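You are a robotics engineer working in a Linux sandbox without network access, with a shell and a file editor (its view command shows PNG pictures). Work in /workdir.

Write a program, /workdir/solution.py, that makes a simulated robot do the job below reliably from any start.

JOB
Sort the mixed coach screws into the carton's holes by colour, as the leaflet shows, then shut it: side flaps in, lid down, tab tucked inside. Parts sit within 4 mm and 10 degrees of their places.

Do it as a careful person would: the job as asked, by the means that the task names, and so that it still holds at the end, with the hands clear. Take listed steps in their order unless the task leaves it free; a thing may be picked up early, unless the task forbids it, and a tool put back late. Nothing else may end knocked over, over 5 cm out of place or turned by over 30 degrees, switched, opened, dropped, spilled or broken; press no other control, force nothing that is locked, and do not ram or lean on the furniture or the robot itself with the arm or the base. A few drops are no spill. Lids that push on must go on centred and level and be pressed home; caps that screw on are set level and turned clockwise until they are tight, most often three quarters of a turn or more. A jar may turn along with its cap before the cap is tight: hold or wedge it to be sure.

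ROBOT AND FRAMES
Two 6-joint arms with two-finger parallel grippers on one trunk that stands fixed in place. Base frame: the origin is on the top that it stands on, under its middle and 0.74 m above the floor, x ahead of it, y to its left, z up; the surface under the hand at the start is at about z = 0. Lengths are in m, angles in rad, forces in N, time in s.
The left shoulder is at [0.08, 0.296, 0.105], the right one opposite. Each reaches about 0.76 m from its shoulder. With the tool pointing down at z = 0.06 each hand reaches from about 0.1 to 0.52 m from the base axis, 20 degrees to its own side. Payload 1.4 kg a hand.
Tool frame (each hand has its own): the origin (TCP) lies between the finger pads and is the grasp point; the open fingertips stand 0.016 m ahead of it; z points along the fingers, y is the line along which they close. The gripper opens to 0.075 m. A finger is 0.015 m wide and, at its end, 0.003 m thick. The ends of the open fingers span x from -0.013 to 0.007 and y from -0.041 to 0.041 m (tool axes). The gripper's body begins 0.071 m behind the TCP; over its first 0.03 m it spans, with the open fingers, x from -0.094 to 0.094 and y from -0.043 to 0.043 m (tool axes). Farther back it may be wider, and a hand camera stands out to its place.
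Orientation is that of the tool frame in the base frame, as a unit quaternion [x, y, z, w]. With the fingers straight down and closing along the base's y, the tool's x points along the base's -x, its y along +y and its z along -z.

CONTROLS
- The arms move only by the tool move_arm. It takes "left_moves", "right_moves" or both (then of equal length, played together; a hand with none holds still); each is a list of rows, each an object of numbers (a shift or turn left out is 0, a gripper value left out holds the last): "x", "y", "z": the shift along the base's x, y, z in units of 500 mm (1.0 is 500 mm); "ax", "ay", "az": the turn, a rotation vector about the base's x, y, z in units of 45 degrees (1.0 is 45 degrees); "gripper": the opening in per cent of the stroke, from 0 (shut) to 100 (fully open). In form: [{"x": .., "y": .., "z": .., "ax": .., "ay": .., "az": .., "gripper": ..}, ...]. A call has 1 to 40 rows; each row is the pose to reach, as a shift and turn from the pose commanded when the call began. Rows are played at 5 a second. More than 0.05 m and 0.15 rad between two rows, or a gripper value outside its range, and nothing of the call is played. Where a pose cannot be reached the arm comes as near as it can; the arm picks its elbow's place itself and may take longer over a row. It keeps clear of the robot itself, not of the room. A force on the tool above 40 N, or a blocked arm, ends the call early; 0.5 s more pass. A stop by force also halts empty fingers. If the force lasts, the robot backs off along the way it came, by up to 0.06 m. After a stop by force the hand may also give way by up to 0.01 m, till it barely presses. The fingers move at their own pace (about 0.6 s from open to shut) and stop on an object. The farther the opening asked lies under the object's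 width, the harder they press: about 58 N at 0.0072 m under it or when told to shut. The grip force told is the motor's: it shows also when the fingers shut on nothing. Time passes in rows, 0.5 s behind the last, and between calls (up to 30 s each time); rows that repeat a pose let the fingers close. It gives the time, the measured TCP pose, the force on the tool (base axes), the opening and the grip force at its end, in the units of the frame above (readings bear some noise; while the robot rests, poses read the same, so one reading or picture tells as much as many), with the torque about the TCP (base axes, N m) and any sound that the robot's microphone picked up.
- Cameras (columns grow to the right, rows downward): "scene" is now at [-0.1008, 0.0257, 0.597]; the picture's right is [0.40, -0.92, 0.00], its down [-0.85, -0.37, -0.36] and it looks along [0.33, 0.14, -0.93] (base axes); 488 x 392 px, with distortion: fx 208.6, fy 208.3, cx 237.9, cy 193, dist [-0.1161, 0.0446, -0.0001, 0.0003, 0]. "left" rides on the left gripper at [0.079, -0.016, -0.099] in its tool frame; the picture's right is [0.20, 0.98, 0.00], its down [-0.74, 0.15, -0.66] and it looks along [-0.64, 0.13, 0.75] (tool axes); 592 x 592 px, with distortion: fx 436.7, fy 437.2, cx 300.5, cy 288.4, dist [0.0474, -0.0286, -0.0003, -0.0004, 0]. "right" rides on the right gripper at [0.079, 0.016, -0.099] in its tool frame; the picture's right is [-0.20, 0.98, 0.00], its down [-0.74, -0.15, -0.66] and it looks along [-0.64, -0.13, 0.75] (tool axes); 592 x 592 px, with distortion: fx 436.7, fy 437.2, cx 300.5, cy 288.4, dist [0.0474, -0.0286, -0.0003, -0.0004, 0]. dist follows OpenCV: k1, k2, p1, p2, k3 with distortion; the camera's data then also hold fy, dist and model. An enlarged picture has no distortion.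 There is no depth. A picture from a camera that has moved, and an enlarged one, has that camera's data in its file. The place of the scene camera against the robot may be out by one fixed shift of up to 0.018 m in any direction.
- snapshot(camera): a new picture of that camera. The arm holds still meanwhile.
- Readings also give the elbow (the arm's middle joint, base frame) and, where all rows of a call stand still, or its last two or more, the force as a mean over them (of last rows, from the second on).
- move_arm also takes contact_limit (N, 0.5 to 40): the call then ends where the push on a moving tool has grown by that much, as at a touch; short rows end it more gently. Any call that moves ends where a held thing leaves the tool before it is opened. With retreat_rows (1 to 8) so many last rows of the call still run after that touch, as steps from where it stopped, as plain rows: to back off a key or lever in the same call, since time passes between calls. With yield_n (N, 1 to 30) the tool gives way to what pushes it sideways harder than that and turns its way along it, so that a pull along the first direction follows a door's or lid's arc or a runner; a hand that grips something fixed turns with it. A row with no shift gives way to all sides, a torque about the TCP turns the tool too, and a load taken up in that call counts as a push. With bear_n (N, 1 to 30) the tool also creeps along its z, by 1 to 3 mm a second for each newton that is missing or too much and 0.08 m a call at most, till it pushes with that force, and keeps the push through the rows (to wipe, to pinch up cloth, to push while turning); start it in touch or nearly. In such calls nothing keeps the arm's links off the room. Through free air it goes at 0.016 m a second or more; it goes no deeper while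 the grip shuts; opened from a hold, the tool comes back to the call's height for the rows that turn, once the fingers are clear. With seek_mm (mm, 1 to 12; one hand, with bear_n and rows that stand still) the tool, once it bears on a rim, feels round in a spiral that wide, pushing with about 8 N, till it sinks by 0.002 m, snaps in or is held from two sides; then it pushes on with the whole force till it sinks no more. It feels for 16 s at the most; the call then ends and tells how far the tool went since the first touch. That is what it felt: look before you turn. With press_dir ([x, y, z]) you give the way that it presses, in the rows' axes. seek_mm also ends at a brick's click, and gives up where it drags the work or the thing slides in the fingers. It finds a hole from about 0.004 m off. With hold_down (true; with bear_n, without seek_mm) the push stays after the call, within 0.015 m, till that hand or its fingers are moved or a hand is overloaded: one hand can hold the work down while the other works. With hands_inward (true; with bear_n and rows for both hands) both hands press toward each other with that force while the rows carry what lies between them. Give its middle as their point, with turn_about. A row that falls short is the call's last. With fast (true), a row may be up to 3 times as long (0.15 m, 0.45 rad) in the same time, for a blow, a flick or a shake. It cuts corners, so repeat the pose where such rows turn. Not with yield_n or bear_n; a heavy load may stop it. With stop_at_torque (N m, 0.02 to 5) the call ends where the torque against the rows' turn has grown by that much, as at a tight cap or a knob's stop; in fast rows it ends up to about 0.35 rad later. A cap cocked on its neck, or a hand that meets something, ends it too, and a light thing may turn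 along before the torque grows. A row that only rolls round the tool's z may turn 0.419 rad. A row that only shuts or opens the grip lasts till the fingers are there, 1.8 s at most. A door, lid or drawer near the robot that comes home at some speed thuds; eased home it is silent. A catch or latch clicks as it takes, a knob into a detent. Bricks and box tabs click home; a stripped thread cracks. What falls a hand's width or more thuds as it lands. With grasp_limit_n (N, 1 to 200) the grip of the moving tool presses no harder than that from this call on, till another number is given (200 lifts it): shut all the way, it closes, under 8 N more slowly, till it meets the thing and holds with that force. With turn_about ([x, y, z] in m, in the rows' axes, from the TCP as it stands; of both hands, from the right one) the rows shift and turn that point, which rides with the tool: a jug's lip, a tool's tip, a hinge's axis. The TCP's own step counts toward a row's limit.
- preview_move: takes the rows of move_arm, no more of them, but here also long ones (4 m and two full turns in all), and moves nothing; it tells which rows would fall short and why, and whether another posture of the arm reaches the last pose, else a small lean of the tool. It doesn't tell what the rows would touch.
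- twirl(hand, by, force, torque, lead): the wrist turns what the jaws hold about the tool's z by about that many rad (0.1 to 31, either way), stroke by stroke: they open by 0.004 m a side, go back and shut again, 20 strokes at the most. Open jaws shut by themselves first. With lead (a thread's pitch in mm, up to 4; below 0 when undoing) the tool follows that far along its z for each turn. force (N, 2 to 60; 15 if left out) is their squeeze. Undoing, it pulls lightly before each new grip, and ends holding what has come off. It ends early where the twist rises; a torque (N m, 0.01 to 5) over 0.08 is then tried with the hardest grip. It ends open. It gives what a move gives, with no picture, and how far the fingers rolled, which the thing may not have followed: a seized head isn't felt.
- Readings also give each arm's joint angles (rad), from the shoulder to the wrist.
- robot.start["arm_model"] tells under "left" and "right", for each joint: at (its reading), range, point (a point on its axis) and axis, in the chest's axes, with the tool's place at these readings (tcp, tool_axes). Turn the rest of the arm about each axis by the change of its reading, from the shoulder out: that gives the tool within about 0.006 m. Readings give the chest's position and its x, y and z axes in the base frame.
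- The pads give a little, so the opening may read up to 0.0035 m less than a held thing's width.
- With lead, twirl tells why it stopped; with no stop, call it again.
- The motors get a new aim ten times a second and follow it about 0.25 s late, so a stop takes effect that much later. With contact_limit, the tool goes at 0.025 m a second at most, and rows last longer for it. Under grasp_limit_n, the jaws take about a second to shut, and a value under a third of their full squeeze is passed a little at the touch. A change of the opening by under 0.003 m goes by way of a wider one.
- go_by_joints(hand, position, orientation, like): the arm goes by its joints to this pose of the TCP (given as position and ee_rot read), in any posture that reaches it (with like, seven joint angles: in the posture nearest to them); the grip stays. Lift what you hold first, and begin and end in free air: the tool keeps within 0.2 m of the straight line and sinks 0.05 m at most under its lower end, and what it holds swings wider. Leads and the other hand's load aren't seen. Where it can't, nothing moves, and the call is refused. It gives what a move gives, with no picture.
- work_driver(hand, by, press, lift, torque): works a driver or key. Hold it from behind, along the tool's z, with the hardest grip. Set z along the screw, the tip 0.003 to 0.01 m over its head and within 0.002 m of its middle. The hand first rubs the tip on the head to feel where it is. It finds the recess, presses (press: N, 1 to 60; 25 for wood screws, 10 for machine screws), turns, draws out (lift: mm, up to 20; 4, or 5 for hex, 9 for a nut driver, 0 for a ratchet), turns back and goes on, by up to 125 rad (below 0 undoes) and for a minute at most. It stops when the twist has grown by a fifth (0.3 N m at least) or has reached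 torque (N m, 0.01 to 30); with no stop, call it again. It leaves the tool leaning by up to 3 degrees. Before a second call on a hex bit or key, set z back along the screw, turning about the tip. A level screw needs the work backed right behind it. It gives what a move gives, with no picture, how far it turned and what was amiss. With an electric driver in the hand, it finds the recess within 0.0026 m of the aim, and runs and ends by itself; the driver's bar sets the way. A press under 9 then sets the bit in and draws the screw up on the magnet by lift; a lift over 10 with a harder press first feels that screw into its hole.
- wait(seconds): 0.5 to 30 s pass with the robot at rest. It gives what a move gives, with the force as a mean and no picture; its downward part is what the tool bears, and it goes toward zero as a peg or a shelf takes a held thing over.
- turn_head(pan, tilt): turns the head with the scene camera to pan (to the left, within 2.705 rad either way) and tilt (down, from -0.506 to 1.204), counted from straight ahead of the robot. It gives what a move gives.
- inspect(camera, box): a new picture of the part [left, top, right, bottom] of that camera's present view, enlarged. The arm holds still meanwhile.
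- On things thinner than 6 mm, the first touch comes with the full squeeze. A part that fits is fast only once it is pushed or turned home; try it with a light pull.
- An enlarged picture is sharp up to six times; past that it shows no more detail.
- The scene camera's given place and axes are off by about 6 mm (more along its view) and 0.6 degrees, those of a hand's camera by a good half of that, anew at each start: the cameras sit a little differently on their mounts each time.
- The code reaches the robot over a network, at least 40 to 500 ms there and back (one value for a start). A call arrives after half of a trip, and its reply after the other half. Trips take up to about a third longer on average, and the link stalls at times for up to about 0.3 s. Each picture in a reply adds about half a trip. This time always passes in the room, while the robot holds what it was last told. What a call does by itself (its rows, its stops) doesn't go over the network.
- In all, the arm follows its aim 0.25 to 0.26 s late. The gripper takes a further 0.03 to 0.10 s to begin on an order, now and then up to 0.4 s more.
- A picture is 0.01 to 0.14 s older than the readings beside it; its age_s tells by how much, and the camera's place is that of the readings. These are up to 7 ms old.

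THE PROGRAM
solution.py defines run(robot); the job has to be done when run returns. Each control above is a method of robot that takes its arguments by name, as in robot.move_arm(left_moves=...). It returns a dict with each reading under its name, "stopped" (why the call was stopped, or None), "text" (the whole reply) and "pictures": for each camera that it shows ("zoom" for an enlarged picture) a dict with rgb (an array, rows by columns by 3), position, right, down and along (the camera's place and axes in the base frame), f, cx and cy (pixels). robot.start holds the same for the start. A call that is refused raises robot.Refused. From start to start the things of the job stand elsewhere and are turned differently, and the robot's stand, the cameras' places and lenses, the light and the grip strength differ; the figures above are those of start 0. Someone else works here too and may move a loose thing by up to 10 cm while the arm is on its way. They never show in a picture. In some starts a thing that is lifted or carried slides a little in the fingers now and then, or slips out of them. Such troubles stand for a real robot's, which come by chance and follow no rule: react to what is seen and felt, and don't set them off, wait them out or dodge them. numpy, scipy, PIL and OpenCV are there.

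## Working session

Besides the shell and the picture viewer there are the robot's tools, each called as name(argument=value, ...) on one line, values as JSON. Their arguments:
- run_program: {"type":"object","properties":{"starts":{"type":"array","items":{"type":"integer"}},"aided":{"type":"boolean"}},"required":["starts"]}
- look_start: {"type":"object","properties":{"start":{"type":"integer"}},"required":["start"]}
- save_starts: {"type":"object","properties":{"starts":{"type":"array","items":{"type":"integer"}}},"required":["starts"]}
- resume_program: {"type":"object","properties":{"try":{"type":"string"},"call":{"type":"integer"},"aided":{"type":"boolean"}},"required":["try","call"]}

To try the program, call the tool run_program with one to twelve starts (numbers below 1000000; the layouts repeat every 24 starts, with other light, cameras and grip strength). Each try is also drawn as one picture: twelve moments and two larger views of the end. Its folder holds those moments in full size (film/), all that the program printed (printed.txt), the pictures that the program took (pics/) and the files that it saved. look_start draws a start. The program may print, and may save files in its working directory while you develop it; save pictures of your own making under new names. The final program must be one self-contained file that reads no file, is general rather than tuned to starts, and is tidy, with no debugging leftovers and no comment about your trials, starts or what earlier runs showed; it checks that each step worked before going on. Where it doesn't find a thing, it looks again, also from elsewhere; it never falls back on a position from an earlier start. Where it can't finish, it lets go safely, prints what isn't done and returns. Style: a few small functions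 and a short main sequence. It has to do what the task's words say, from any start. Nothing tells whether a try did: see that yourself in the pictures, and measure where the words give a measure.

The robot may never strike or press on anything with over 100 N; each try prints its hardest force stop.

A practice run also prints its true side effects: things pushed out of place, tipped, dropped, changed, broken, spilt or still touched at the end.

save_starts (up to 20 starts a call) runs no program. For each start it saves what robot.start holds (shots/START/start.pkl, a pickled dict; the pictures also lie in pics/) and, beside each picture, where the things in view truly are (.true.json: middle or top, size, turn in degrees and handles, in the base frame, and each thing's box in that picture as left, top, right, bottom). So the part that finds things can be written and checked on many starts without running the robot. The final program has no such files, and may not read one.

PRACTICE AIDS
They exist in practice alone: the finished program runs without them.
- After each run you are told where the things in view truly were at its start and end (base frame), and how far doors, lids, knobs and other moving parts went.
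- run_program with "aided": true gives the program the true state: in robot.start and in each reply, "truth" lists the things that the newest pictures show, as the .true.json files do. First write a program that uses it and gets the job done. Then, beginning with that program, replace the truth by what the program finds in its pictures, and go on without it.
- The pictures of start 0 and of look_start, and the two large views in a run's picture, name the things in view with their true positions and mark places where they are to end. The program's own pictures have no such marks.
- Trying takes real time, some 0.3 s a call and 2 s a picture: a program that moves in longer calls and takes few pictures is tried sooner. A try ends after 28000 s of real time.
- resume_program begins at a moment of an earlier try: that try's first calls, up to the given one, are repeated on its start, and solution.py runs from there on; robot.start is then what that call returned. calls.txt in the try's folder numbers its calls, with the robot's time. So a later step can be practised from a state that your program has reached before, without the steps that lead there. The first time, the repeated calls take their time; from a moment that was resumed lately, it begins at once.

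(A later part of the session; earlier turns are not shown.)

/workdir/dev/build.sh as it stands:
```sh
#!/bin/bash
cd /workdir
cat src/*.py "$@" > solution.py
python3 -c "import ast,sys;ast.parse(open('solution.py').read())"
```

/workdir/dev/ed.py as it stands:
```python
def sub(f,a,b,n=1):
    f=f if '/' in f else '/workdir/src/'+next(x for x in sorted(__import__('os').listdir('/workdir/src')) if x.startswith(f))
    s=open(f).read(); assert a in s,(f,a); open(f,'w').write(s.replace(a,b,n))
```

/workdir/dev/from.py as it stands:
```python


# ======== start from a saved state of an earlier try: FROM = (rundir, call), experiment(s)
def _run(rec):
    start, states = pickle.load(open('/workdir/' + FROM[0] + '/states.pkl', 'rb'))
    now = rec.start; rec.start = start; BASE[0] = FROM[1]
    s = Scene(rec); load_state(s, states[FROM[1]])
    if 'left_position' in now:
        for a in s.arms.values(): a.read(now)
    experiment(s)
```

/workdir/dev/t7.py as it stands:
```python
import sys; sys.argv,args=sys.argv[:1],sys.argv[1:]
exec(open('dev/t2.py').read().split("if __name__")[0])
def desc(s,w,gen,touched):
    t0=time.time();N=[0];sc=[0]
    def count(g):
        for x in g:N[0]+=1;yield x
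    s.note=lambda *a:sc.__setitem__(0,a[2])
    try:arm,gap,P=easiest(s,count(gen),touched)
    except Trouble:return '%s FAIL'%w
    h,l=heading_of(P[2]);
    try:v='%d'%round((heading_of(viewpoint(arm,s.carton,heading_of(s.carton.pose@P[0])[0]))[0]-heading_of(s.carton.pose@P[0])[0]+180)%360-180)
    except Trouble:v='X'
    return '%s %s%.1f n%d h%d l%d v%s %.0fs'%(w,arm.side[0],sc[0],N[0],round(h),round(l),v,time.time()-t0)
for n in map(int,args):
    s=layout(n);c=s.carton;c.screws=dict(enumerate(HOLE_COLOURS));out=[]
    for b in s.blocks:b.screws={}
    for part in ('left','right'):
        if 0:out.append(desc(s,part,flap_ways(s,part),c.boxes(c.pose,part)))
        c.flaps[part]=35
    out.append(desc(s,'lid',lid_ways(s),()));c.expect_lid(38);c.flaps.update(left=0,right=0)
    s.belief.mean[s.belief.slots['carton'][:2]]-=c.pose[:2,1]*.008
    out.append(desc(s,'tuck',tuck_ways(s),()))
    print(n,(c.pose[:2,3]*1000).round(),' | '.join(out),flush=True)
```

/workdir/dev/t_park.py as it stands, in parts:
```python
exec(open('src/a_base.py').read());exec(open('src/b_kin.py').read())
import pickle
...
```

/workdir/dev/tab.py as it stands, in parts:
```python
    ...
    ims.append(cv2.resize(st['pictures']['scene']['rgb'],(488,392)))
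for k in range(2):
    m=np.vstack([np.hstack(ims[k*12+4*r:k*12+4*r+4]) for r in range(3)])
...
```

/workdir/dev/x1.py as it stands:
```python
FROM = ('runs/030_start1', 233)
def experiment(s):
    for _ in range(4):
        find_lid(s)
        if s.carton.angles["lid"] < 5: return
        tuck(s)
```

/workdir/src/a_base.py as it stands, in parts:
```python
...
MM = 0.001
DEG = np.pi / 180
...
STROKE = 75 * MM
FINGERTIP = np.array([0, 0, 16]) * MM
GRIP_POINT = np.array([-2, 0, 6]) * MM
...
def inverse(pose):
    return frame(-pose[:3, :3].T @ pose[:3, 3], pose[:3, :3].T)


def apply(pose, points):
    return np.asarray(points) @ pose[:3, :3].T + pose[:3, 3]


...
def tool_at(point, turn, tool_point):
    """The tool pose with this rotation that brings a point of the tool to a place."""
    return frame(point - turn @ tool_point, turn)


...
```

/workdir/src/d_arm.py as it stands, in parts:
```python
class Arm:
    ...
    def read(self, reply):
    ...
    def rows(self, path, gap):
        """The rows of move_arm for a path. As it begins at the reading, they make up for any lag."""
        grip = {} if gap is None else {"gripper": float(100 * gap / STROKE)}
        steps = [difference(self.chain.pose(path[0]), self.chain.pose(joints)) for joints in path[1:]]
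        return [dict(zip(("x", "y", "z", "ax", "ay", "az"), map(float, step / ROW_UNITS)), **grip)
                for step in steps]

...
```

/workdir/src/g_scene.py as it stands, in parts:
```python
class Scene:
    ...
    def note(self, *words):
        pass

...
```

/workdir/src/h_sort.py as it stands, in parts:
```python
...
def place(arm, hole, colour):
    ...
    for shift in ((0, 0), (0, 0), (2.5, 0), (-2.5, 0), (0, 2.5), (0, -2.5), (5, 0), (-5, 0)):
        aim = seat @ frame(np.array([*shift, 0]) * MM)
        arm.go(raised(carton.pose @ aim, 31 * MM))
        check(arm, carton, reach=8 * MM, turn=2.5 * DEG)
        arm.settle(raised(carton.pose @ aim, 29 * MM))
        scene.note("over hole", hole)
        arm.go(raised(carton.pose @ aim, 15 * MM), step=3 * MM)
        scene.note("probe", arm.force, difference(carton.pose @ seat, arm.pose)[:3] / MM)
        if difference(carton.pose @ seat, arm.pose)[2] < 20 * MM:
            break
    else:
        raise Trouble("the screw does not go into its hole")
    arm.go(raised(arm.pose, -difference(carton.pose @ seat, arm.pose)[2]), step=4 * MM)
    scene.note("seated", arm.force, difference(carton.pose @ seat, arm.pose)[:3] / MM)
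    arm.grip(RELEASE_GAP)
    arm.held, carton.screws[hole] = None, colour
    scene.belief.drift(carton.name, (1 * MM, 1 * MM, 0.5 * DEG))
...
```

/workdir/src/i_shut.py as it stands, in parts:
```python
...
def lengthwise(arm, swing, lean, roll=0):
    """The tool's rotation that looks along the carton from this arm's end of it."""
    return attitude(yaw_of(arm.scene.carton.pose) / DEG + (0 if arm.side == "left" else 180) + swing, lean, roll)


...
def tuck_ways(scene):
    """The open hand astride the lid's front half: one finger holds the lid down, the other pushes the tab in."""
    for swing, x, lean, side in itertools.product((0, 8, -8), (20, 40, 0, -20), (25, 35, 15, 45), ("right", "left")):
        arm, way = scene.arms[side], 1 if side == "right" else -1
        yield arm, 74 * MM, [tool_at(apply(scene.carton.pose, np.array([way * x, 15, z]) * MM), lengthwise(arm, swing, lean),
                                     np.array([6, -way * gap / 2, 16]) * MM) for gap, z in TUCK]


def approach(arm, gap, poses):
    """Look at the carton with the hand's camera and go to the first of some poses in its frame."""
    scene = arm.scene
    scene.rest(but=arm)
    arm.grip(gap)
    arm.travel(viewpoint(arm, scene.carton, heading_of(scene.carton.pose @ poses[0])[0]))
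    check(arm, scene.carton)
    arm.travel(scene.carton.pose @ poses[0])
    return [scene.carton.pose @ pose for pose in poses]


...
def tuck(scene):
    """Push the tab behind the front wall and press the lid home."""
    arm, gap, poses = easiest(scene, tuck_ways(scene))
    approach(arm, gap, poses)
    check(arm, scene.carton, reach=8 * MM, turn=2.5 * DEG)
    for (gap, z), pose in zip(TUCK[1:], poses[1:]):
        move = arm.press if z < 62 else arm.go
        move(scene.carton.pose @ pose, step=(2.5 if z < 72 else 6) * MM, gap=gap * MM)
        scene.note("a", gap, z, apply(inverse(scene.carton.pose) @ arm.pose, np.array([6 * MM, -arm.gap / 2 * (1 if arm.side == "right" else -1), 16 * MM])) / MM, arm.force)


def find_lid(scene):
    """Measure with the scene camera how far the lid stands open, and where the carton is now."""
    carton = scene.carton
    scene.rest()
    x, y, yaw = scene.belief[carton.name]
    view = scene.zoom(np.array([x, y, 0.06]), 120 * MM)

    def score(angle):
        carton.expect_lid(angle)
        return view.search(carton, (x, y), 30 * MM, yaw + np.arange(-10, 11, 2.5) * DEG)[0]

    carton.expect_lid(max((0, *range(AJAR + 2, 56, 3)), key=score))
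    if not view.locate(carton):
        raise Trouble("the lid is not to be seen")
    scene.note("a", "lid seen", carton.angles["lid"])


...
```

```bash
cd /workdir && cut -c1-200 $(ls -d runs/* | tail -1)/notes.txt | head -40
```

```text
#234 t0 locate scene camera carton 255 1 0.981  prior err [-6.25 -0.3 ] -0.2
#234 t0 a lid seen 34.6 C[132  13] -71.0 R 13.7
#234 t0 way  1 [right [180 25]]
#237 t440 locate right carton 199 0.966 3.22  prior err [-5.2  -0.44] -0.3
#239 t442 locate right carton 222 0.961 0.533  prior err [-5.41 -0.34] -0.3
#240 t444 a 74 80 [18.29 13.58 79.52] [0.3 0.  0.4] C[132  13] -71.0 L 11.9 R 11.9 lid 30.2 tab 35.8
#241 t446 a 74 68 [19.32 14.08 68.6 ] [-0.9  0.2  0.9] C[132  13] -71.0 L 6.2 R 6.2 lid 14.4 tab 35.8
#242 t447 a 67 68 [20.88 13.64 68.19] [ 0.7 -1.3 -0.7] C[132  13] -71.0 L 5.9 R 5.9 lid 13.6 tab 35.8
#243 t448 a 60 69 [20.38 14.56 68.38] [-0.4 -1.6 -0.7] C[132  13] -71.0 L 5.1 R 5.1 lid 10.8 tab 32.2
#244 t449 a 53 70.5 [19.64 13.63 69.62] [-0.4 -2.8 -1.8] C[132  13] -71.0 L 4.1 R 4.1 lid 7.7 tab 31.0
#245 t452 a 53 48 [19.99 14.81 48.  ] [-0.5 -1.2  8.4] C[132  13] -71.0 L 1.5 R 1.5 lid -0.0 tab 62.7
#246 t454 a 53 60 [20.   14.83 60.01] [ 0.  -1.4 -0.6] C[132  13] -71.0 L 1.7 R 1.7 lid 0.5 tab 56.0
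#247 t455 a 66 61 [20.01 14.8  61.01] [ 0.1  0.9 -0.4] C[132  13] -71.0 L 2.6 R 2.6 lid 3.0 tab 38.2
#248 t457 a 66 110 [ 19.92  16.88 108.31] [-0.1 -0.6 -1.1] C[132  13] -71.0 L 9.2 R 9.2 lid 23.0 tab 38.1
#250 t462 locate scene camera carton 252 1 0.746  prior err [-5.5 -0.5] -0.4
#250 t462 a lid seen 23.5 C[132  13] -71.0 R 9.2
#250 t462 way  1 [right [180 25]]
#253 t470 locate right carton 191 0.995 1.91  prior err [-5.06 -0.27] -0.4
#255 t472 locate right carton 195 0.933 1.78  prior err [-5.1  -0.22] -0.3
#256 t475 a 74 80 [19.06 13.2  79.74] [-0.1 -0.5 -0.2] C[132  13] -71.0 L 9.2 R 9.2 lid 23.0 tab 38.1
#257 t476 a 74 68 [19.43 15.33 68.69] [0.3 0.9 1. ] C[132  13] -71.0 L 6.5 R 6.5 lid 15.4 tab 38.1
#258 t477 a 67 68 [20.94 14.17 67.41] [-0.5 -1.   0.2] C[132  13] -71.0 L 5.7 R 5.7 lid 12.8 tab 38.1
#259 t478 a 60 69 [19.84 13.69 67.77] [-0.4 -0.4 -0.9] C[132  13] -71.0 L 5.0 R 5.0 lid 10.5 tab 34.9
#260 t480 a 53 70.5 [20.81 14.93 71.31] [-1.4 -0.8 -0.6] C[133  14] -71.0 L 4.1 R 4.1 lid 7.6 tab 33.3
#261 t482 a 53 48 [19.98 14.72 48.02] [-0.2 -1.8  8.9] C[133  14] -71.0 L 1.5 R 1.5 lid -0.0 tab 62.6
#262 t484 a 53 60 [19.99 14.68 60.02] [0.  0.3 0.7] C[133  14] -71.0 L 1.7 R 1.7 lid 0.4 tab 56.5
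#263 t485 a 66 61 [20.01 14.7  61.01] [0.4 0.3 0.3] C[133  14] -71.0 L 2.2 R 2.2 lid 1.9 tab 43.8
#264 t488 a 66 110 [ 19.51  15.74 106.25] [ 1.3  0.2 -0.2] C[133  14] -71.0 L 8.7 R 8.7 lid 21.6 tab 43.4
#266 t492 locate scene camera carton 252 1 0.746  prior err [-6.23 -1.2 ] -0.3
#266 t492 a lid seen 21.6 C[133  14] -71.0 R 8.7
#266 t492 way  1 [right [180 25]]
#269 t500 locate right carton 182 0.943 2.24  prior err [-5.66 -0.95] -0.3
#271 t502 locate right carton 196 0.929 1.76  prior err [-5.76 -0.99] -0.3
#272 t505 a 74 80 [19.02 14.74 83.25] [-0.5 -0.2  1.3] C[133  14] -71.0 L 8.7 R 8.7 lid 21.6 tab 43.4
#273 t507 a 74 68 [20.21 13.98 65.7 ] [-0.1 -0.3 -0.4] C[133  14] -71.0 L 5.1 R 5.1 lid 10.8 tab 43.4
#274 t508 a 67 68 [20.02 12.55 66.81] [-0.9 -0.4 -0.8] C[133  14] -71.0 L 5.4 R 5.4 lid 12.0 tab 43.3
#275 t509 a 60 69 [19.49 14.8  69.23] [-0.1 -0.3  0.3] C[133  14] -71.0 L 5.2 R 5.2 lid 11.3 tab 35.7
#276 t510 a 53 70.5 [21.11 15.53 70.88] [-0.8 -0.1  0.5] C[133  14] -71.0 L 4.1 R 4.1 lid 7.7 tab 35.4
   TEXT heard: thud
#277 t513 a 53 48 [19.95 14.78 48.09] [ 0.5 -0.9  7.1] C[133  14] -71.0 L 1.5 R 1.5 lid -0.0 tab 62.6
```

```bash
cd /workdir && python3 - <<'E'
exec(open('/workdir/dev/ed.py').read())
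s=open('src/a_base.py').read();i=s.index('TUCK = ');j=s.index('\n',i)
s=s[:i]+'''# Tucking, stage by stage: the y of the front and of the rear fingertip, and their height (mm).
TUCK = ((-59, 15, 115), (-59, 15, 75), (-52, 17, 75), (-45, 19, 75), (-38, 21, 75),
        (-38, 21, 48), (-38, 21, 60), (-50, 21, 61), (-50, 21, 110))'''+s[j:]
open('src/a_base.py','w').write(s)
s=open('src/i_shut.py').read();i=s.index('        yield arm, 74 * MM');j=s.index('def approach')
s=s[:i]+'''        place, turn = scene.carton.pose, lengthwise(arm, swing, lean)
        yield arm, 74 * MM, [tool_at(apply(place, np.array([way * x, (front + rear) / 2, z]) * MM), turn, FINGER_CORNER)
                             for front, rear, z in TUCK]


'''+s[j:]
i=s.index('    for (gap, z), pose in zip(TUCK');j=s.index('def find_lid')
s=s[:i]+'''    for (front, rear, z), pose in zip(TUCK[1:], poses[1:]):
        move = arm.press if z < 62 else arm.go
        move(scene.carton.pose @ pose, step=(2.5 if z < 100 else 6) * MM, gap=(rear - front) * MM)
        scene.note("a", front, rear, z, apply(inverse(scene.carton.pose) @ arm.pose, FINGER_CORNER) / MM, arm.force)


'''+s[j:]
open('src/i_shut.py','w').write(s)
sub('a','FINGERTIP = np.array([0, 0, 16]) * MM','FINGERTIP, FINGER_CORNER = np.array([0, 0, 16]) * MM, np.array([6, 0, 16]) * MM')
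E
dev/build.sh dev/dbg.py dev/from.py dev/x1.py
```

```text
(no output)
```

resume_program(try="runs/030_start1", call=233, aided=true)

```text
start 1: the program ran to its end; ended at 552 s after 59 calls; force stops 0; side effects: none; picture: runs/032_start1/film.png
truly, at the start (base frame, m): coach screw carton middle [0.131, 0.016, 0.028], turned -71.0 degrees; yellow coach screw middle [0.171, 0.312, 0.029], turned -53.0 degrees; yellow coach screw middle [0.241, 0.303, 0.029], turned -53.0 degrees; yellow coach screw middle [0.189, -0.247, 0.029], turned -78.0 degrees; yellow coach screw middle [0.227, -0.188, 0.029], turned -78.0 degrees; black coach screw middle [0.202, 0.272, 0.029], turned -53.0 degrees; black coach screw middle [0.238, -0.237, 0.029], turned -78.0 degrees; zinc coach screw middle [0.211, 0.342, 0.029], turned -53.0 degrees; zinc coach screw middle [0.178, -0.199, 0.029], turned -78.0 degrees; leaflet middle [0.428, 0.382, 0.133], turned -88.0 degrees; screw block middle [0.206, 0.307, 0.014], turned -53.0 degrees; screw block middle [0.208, -0.218, 0.014], turned -78.0 degrees; coach screw carton tab middle [0.222, 0.047, 0.132], turned to 36.0 degrees (shut 5.0, open 100.0); coach screw carton lid middle [0.199, 0.039, 0.092], turned to 128.0 degrees (shut 0.0, open 200.0); left coach screw carton flap middle [0.102, 0.097, 0.069], turned to 132.0 degrees (shut 0.0, open 200.0); right coach screw carton flap middle [0.159, -0.067, 0.068], turned to 138.0 degrees (shut 0.0, open 200.0)
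truly, at the end (base frame, m): coach screw carton middle [0.133, 0.014, 0.028], turned -71.0 degrees; coach screw carton lid middle [0.136, 0.014, 0.063], turned to 5.6 degrees (shut 0.0, open 200.0); coach screw carton tab middle [0.095, 0.001, 0.06], turned to 2.2 degrees (shut 5.0, open 100.0); right coach screw carton flap middle [0.152, -0.042, 0.057], turned to 3.4 degrees (shut 0.0, open 200.0); left coach screw carton flap middle [0.115, 0.069, 0.057], turned to 3.4 degrees (shut 0.0, open 200.0); screw block middle [0.207, -0.218, 0.014], turned -78.0 degrees; leaflet middle [0.428, 0.382, 0.133], turned -88.0 degrees; screw block middle [0.206, 0.307, 0.014], turned -53.0 degrees
truly, parts that move: coach screw carton tab turns from 5 (shut) to 100 (open) degrees: 36 at the start, -14.6 to 36 on the way, 2.2 at the end; coach screw carton lid turns from 0 (shut) to 200 (open) degrees: 128 at the start, 4.5 to 128 on the way, 5.6 at the end; left coach screw carton flap turns from 0 (shut) to 200 (open) degrees: 132 at the start, -0 to 132 on the way, 3.4 at the end; right coach screw carton flap turns from 0 (shut) to 200 (open) degrees: 138 at the start, -0 to 138 on the way, 3.4 at the end
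```

```bash
cd /workdir && cut -c1-200 $(ls -d runs/* | tail -1)/notes.txt | head -32
```

```text
#234 t0 locate scene camera carton 255 1 0.996  prior err [-6.25 -0.3 ] -0.2
#234 t0 a lid seen 34.7 C[132  13] -71.0 R 13.7
#234 t0 way  1 [right [180 25]]
#237 t440 locate right carton 197 0.956 2.7  prior err [-5.23 -0.39] -0.3
#239 t442 locate right carton 222 0.965 0.534  prior err [-5.34 -0.36] -0.3
#240 t446 a -59 15 75 [ 19.38 -23.62  76.02] [0.5 0.2 0.4] C[132  13] -71.0 L 10.2 R 10.2 lid 25.7 tab 35.8
#241 t448 a -52 17 75 [ 21.07 -18.38  73.2 ] [-1.2 -0.7  0.2] C[132  13] -71.0 L 9.2 R 9.2 lid 23.0 tab 35.8
#242 t449 a -45 19 75 [ 18.55 -12.77  75.8 ] [-0.4  0.7  0. ] C[131  13] -71.0 L 11.6 R 11.6 lid 29.4 tab 35.8
   TEXT heard: thud
#243 t450 a -38 21 75 [18.54 -9.35 76.61] [0.1 0.3 1.5] C[131  13] -71.0 L 12.5 R 12.5 lid 31.6 tab 18.5
   TEXT heard: thud, thud, thud
#244 t454 a -38 21 48 [19.98 -8.54 48.01] [-0.8 -2.1  9.6] C[134  14] -72.0 tilt 5 L -0.0 R -0.0 lid 9.0 tab -14.4
#245 t455 a -38 21 60 [20.   -8.52 60.01] [-1.  -1.7  4. ] C[133  14] -71.0 tilt 2 L 5.7 R 5.7 lid 12.9 tab -14.6
   TEXT heard: thud
#246 t456 a -50 21 61 [ 20.01 -14.5   61.01] [1.  0.6 1.2] C[133  13] -71.0 L 4.2 R 4.2 lid 8.1 tab 17.1
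#247 t459 a -50 21 110 [ 21.64 -12.95 105.23] [ 0.1  0.4 -0.7] C[133  13] -71.0 L 11.9 R 11.9 lid 30.0 tab 32.0
#249 t463 locate scene camera carton 254 0.996 1.01  prior err [-6.42 -0.47] -0.3
#249 t463 a lid seen 30.8 C[133  13] -71.0 R 11.9
#249 t463 way  1 [right [180 25]]
#252 t471 locate right carton 175 0.884 1.93  prior err [-5.65 -0.44] -0.4
#254 t473 locate right carton 207 0.916 0.527  prior err [-5.75 -0.36] -0.4
#255 t478 a -59 15 75 [ 19.52 -24.21  76.75] [-0.1 -0.3 -0.1] C[133  13] -71.0 L 10.4 R 10.4 lid 26.4 tab 32.0
#256 t479 a -52 17 75 [ 20.9  -19.18  72.45] [-0.1 -0.5 -0.2] C[133  13] -71.0 L 8.3 R 8.3 lid 20.5 tab 32.0
#257 t480 a -45 19 75 [ 19.52 -11.46  75.07] [-0.9 -1.7 -0.8] C[132  13] -72.0 L 11.5 R 11.5 lid 29.2 tab 32.1
#258 t481 a -38 21 75 [19.67 -8.88 76.18] [-1.8  0.1  0.6] C[132  13] -72.0 L 12.6 R 12.6 lid 31.8 tab 16.6
   TEXT heard: thud, thud, thud
#259 t484 a -38 21 48 [20.   -8.52 47.99] [-1.3 -2.1  9.9] C[134  13] -72.0 tilt 3 L -0.0 R -0.0 lid 9.0 tab -12.5
#260 t486 a -38 21 60 [20.01 -8.51 60.  ] [-1.9 -2.   1.5] C[133  13] -71.0 L 5.8 R 5.8 lid 13.1 tab -12.4
   TEXT heard: thud
#261 t487 a -50 21 61 [ 20.01 -14.5   61.01] [0.3 0.9 0.4] C[133  13] -71.0 L 4.2 R 4.2 lid 8.1 tab 21.3
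#262 t490 a -50 21 110 [ 21.39 -14.45 106.58] [ 0.3 -0.1 -0.3] C[133  13] -71.0 L 11.7 R 11.7 lid 29.7 tab 26.7
#264 t494 locate scene camera carton 255 1 0.747  prior err [-5.72 -0.43] -0.4
```

```bash
cd /workdir && cut -c1-200 $(ls -d runs/* | tail -1)/notes.txt | tail -n +33 | grep -v locate
```

```text
#264 t494 a lid seen 30.5 C[133  13] -71.0 R 11.7
#264 t494 way  1 [right [180 25]]
#270 t509 a -59 15 75 [ 18.23 -23.11  78.38] [0.1 0.8 1.5] C[133  13] -71.0 L 11.3 R 11.3 lid 28.6 tab 26.8
#271 t510 a -52 17 75 [ 19.62 -19.12  74.05] [1.3 2.3 1.6] C[132  13] -72.0 L 9.8 R 9.8 lid 24.6 tab 26.8
#272 t512 a -45 19 75 [ 21.64 -12.6   74.64] [-0.4 -0.8 -0.5] C[132  13] -72.0 L 11.0 R 11.0 lid 28.0 tab 26.9
#273 t513 a -38 21 75 [19.16 -9.79 75.  ] [-0.5 -1.1  0. ] C[132  13] -72.0 L 11.8 R 11.8 lid 29.9 tab 11.6
   TEXT heard: thud, thud, thud
#274 t516 a -38 21 48 [20.03 -8.45 47.99] [-1.4 -2.7  9.7] C[134  14] -72.0 tilt 5 L -0.0 R -0.0 lid 9.0 tab -13.9
#275 t517 a -38 21 60 [20.02 -8.49 60.01] [-0.8 -1.8  3.2] C[133  13] -71.0 L 6.3 R 6.3 lid 14.8 tab -14.0
   TEXT heard: thud
#276 t519 a -50 21 61 [ 20.01 -14.49  61.01] [-0.1  2.   0.6] C[133  13] -71.0 L 3.1 R 3.1 lid 4.5 tab 33.5
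#277 t521 a -50 21 110 [ 20.65 -12.1  107.23] [-0.6 -0.4 -0.2] C[133  13] -71.0 L 10.9 R 10.9 lid 27.5 tab 33.5
#279 t526 a lid seen 28.1 C[133  13] -71.0 R 10.9
#279 t526 way  1 [right [180 25]]
#285 t540 a -59 15 75 [ 19.31 -22.11  74.59] [-1.3 -0.5  0.1] C[133  13] -71.0 L 9.5 R 9.5 lid 23.8 tab 33.5
#286 t541 a -52 17 75 [ 20.5  -18.16  74.14] [-1.4 -0.9  0.4] C[133  13] -71.0 L 9.6 R 9.6 lid 24.2 tab 33.5
#287 t543 a -45 19 75 [ 20.02 -14.21  73.38] [-0.9 -1.1 -1.1] C[133  13] -72.0 L 9.6 R 9.6 lid 24.2 tab 33.5
   TEXT heard: thud, thud
#288 t544 a -38 21 75 [ 19.79 -10.34  75.35] [-1.1 -0.8  0.3] C[133  13] -72.0 L 11.2 R 11.2 lid 28.5 tab 13.2
   TEXT heard: thud
#289 t547 a -38 21 48 [20.   -8.51 48.01] [-1.7 -2.6  8.1] C[134  14] -72.0 tilt 4 L 3.1 R 3.1 lid 4.5 tab -8.7
#290 t548 a -38 21 60 [20.   -8.51 60.01] [-1.4 -1.   1.1] C[133  14] -71.0 L 4.5 R 4.5 lid 9.1 tab -8.2
#291 t550 a -50 21 61 [ 20.01 -14.5   61.01] [0.1 0.3 1. ] C[133  14] -71.0 L 3.4 R 3.4 lid 5.6 tab 2.2
#292 t552 a -50 21 110 [ 20.63 -10.96 108.55] [-0.5 -1.2 -0.2] C[133  14] -71.0 L 3.4 R 3.4 lid 5.6 tab 2.2
real 161 s cpu 15
```

```bash
cd /workdir && python3 - <<'E'
exec(open('/workdir/dev/ed.py').read())
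s=open('src/a_base.py').read();i=s.index('TUCK = ');j=s.index('110))',i)+5
s=s[:i]+'''TUCK = ((-59, 13, 115), (-59, 13, 76), (-52, 16, 75), (-46, 19, 75), (-40, 21, 75),
        (-40, 21, 70), (-40, 21, 66), (-40, 21, 63), (-40, 21, 60), (-40, 21, 56), (-43.5, 21, 56), (-47, 21, 48), (-47, 21, 62), (-52, 21, 110))'''+s[j:]
open('src/a_base.py','w').write(s)
sub('i','''    for swing, x, lean, side in itertools.product((0, 8, -8), (20, 40, 0, -20), (25, 35, 15, 45), ("right", "left")):''','''    for x, lean, side in itertools.product((15, 35, 0, -20), (30, 38, 45), ("right", "left")):''')
sub('i','lengthwise(arm, swing, lean)\n        yield arm, 74 * MM,','lengthwise(arm, way * 15, lean)\n        yield arm, 74.5 * MM,')
sub('i','gap=(rear - front) * MM)','gap=(rear - front) * MM / np.cos(15 * DEG))')
sub('i','arm.press if z < 62 else','arm.press if z < 65 else')
sub('dev/x1.py','range(4)','range(2)')
E
dev/build.sh dev/dbg.py dev/from.py dev/x1.py
```

```text
(no output)
```

resume_program(try="runs/030_start1", call=233, aided=true)

```text
start 1: the program ran to its end; ended at 461 s after 19 calls; force stops 0; side effects: none; picture: runs/033_start1/film.png
truly, at the start (base frame, m): coach screw carton middle [0.131, 0.016, 0.028], turned -71.0 degrees; yellow coach screw middle [0.171, 0.312, 0.029], turned -53.0 degrees; yellow coach screw middle [0.241, 0.303, 0.029], turned -53.0 degrees; yellow coach screw middle [0.189, -0.247, 0.029], turned -78.0 degrees; yellow coach screw middle [0.227, -0.188, 0.029], turned -78.0 degrees; black coach screw middle [0.202, 0.272, 0.029], turned -53.0 degrees; black coach screw middle [0.238, -0.237, 0.029], turned -78.0 degrees; zinc coach screw middle [0.211, 0.342, 0.029], turned -53.0 degrees; zinc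 coach screw middle [0.178, -0.199, 0.029], turned -78.0 degrees; leaflet middle [0.428, 0.382, 0.133], turned -88.0 degrees; screw block middle [0.206, 0.307, 0.014], turned -53.0 degrees; screw block middle [0.208, -0.218, 0.014], turned -78.0 degrees; coach screw carton tab middle [0.222, 0.047, 0.132], turned to 36.0 degrees (shut 5.0, open 100.0); coach screw carton lid middle [0.199, 0.039, 0.092], turned to 128.0 degrees (shut 0.0, open 200.0); left coach screw carton flap middle [0.102, 0.097, 0.069], turned to 132.0 degrees (shut 0.0, open 200.0); right coach screw carton flap middle [0.159, -0.067, 0.068], turned to 138.0 degrees (shut 0.0, open 200.0)
truly, at the end (base frame, m): coach screw carton middle [0.133, 0.013, 0.028], turned -71.0 degrees; yellow coach screw middle [0.108, 0.023, 0.027], turned -70.0 degrees; black coach screw middle [0.119, -0.009, 0.027], turned -11.0 degrees; zinc coach screw middle [0.131, -0.042, 0.027], turned 169.0 degrees; coach screw carton lid middle [0.134, 0.014, 0.059], turned to 0.0 degrees (shut 0.0, open 200.0); coach screw carton tab middle [0.094, 0.0, 0.052], turned to 5.8 degrees (shut 5.0, open 100.0); right coach screw carton flap middle [0.152, -0.042, 0.057], turned to 1.5 degrees (shut 0.0, open 200.0); left coach screw carton flap middle [0.113, 0.068, 0.057], turned to 1.5 degrees (shut 0.0, open 200.0); screw block middle [0.207, -0.218, 0.014], turned -78.0 degrees; leaflet middle [0.428, 0.382, 0.133], turned -88.0 degrees; screw block middle [0.206, 0.307, 0.014], turned -53.0 degrees
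truly, parts that move: coach screw carton tab turns from 5 (shut) to 100 (open) degrees: 36 at the start, -3.8 to 36 on the way, 5.8 at the end; coach screw carton lid turns from 0 (shut) to 200 (open) degrees: 128 at the start, -0 to 128 on the way, 0 at the end; left coach screw carton flap turns from 0 (shut) to 200 (open) degrees: 132 at the start, 1.5 to 132 on the way, 1.5 at the end; right coach screw carton flap turns from 0 (shut) to 200 (open) degrees: 138 at the start, 1.5 to 138 on the way, 1.5 at the end
 1221, in call
    r = getattr(s._r, name)(**kw)
    return self._answer()
           ~~~~~~~~~~~~^^
Refused: 100.76688155991475 is not a number from 0 to 100
```

```bash
cd /workdir && cut -c1-200 $(ls -d runs/* | tail -1)/notes.txt | grep -v locate
```

```text
#234 t0 a lid seen 34.7 C[132  13] -71.0 R 13.7
#234 t0 way  1 [right [-165 30]]
#240 t447 a -59 13 76 [ 14.24 -22.86  78.51] [ 0.  -0.3  0.1] C[132  13] -71.0 L 11.3 R 11.3 lid 28.7 tab 35.8
#241 t448 a -52 16 75 [ 15.14 -19.08  73.88] [-1.1 -0.3  0.9] C[132  13] -71.0 L 9.4 R 9.4 lid 23.7 tab 35.8
#242 t449 a -46 19 75 [ 14.66 -14.92  74.  ] [-0.7 -0.8  0.2] C[132  13] -71.0 L 10.3 R 10.3 lid 26.2 tab 35.8
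   TEXT heard: thud, thud
#243 t451 a -40 21 75 [ 14.71 -10.56  75.55] [-0.3 -0.3 -0.5] C[132  13] -71.0 L 11.4 R 11.4 lid 28.8 tab 15.3
#244 t452 a -40 21 70 [14.82 -9.21 73.46] [0.3 0.1 0.1] C[132  13] -71.0 L 11.1 R 11.1 lid 28.2 tab 7.0
   TEXT heard: thud
#245 t453 a -40 21 66 [13.66 -8.67 66.84] [0.4 0.8 1.3] C[132  13] -71.0 L 6.8 R 6.8 lid 16.3 tab -3.8
#246 t454 a -40 21 63 [14.99 -9.5  63.  ] [ 0.1 -0.8  2.1] C[132  13] -71.0 L 4.9 R 4.9 lid 10.4 tab -1.8
#247 t455 a -40 21 60 [15.   -9.51 60.  ] [ 0.2 -0.4  2.7] C[132  13] -71.0 L 4.4 R 4.4 lid 8.6 tab -0.4
#248 t456 a -40 21 56 [15.   -9.51 56.  ] [-1.  -1.2  4.7] C[132  13] -71.0 L 3.4 R 3.4 lid 5.6 tab 2.1
   TEXT heard: thud, thud
#249 t458 a -43.5 21 56 [ 15.01 -11.25  56.01] [-0.2 -0.4  2.4] C[132  13] -71.0 L 1.5 R 1.5 lid -0.0 tab 5.8
#250 t459 a -47 21 48 [ 15.   -13.01  48.  ] [-0.4 -2.7 10. ] C[132  13] -71.0 L 1.5 R 1.5 lid -0.0 tab 5.8
#251 t461 a -47 21 62 [ 14.99 -13.03  62.02] [ 0.3  0.3 -0.2] C[133  13] -71.0 L 1.5 R 1.5 lid 0.0 tab 5.8
Traceback (most recent call last):
  File "solution.py", line 1264, in run
    try: _run(rec)
         ~~~~^^^^^
  File "solution.py", line 1278, in _run
    experiment(s)
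    ~~~~~~~~~~^^^
  File "solution.py", line 1284, in experiment
    tuck(s)
    ~~~~^^^
  File "solution.py", line 1142, in tuck
    move(scene.carton.pose @ pose, step=(2.5 if z < 100 else 6) * MM, gap=(rear - front) * MM / np.cos(15 * DEG))
    ~~~~^^^^^^^^^^^^^^^^^^^^^^^^^^^^^^^^^^^^^^^^^^^^^^^^^^^^^^^^^^^^^^^^^^^^^^^^^^^^^^^^^^^^^^^^^^^^^^^^^^^^^^^^^
  File "solution.py", line 403, in go
    return self.play(self.line(*goals, step=step), gap, **options)
           ~~~~~~~~~^^^^^^^^^^^^^^^^^^^^^^^^^^^^^^^^^^^^^^^^^^^^^^
  File "solution.py", line 400, in play
    return self.scene.play({self: path}, gap, **options)
           ~~~~~~~~~~~~~~~^^^^^^^^^^^^^^^^^^^^^^^^^^^^^^
  File "solution.py", line 779, in play
    reply = self.robot.move_arm(**moves, **options)
  File "solution.py", line 1221, in call
    r = getattr(s._r, name)(**kw)
Refused: 100.76688155991475 is not a number from 0 to 100
real 51 s cpu 4
```

```bash
cd /workdir && python3 - <<'E'
exec(open('/workdir/dev/ed.py').read())
s=open('src/a_base.py').read();i=s.index('TUCK = ');j=s.index('110))',i)+5
s=s[:i]+'''TUCK = ((-59, 13, 115), (-59, 13, 76), (-52, 16, 75.5), (-46, 19, 75), (-39.5, 21, 75), (-39.5, 21, 68),
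        (-39.5, 21, 56), (-43, 21, 56), (-47, 21, 50), (-47, 21, 62), (-50, 21, 110))'''+s[j:]
open('src/a_base.py','w').write(s)
sub('d','float(100 * gap / STROKE)','float(min(100 * gap / STROKE, 100))')
sub('h','[2] < 20 * MM','[2] < 21 * MM')
E
dev/build.sh dev/dbg.py
```

```text
(no output)
```

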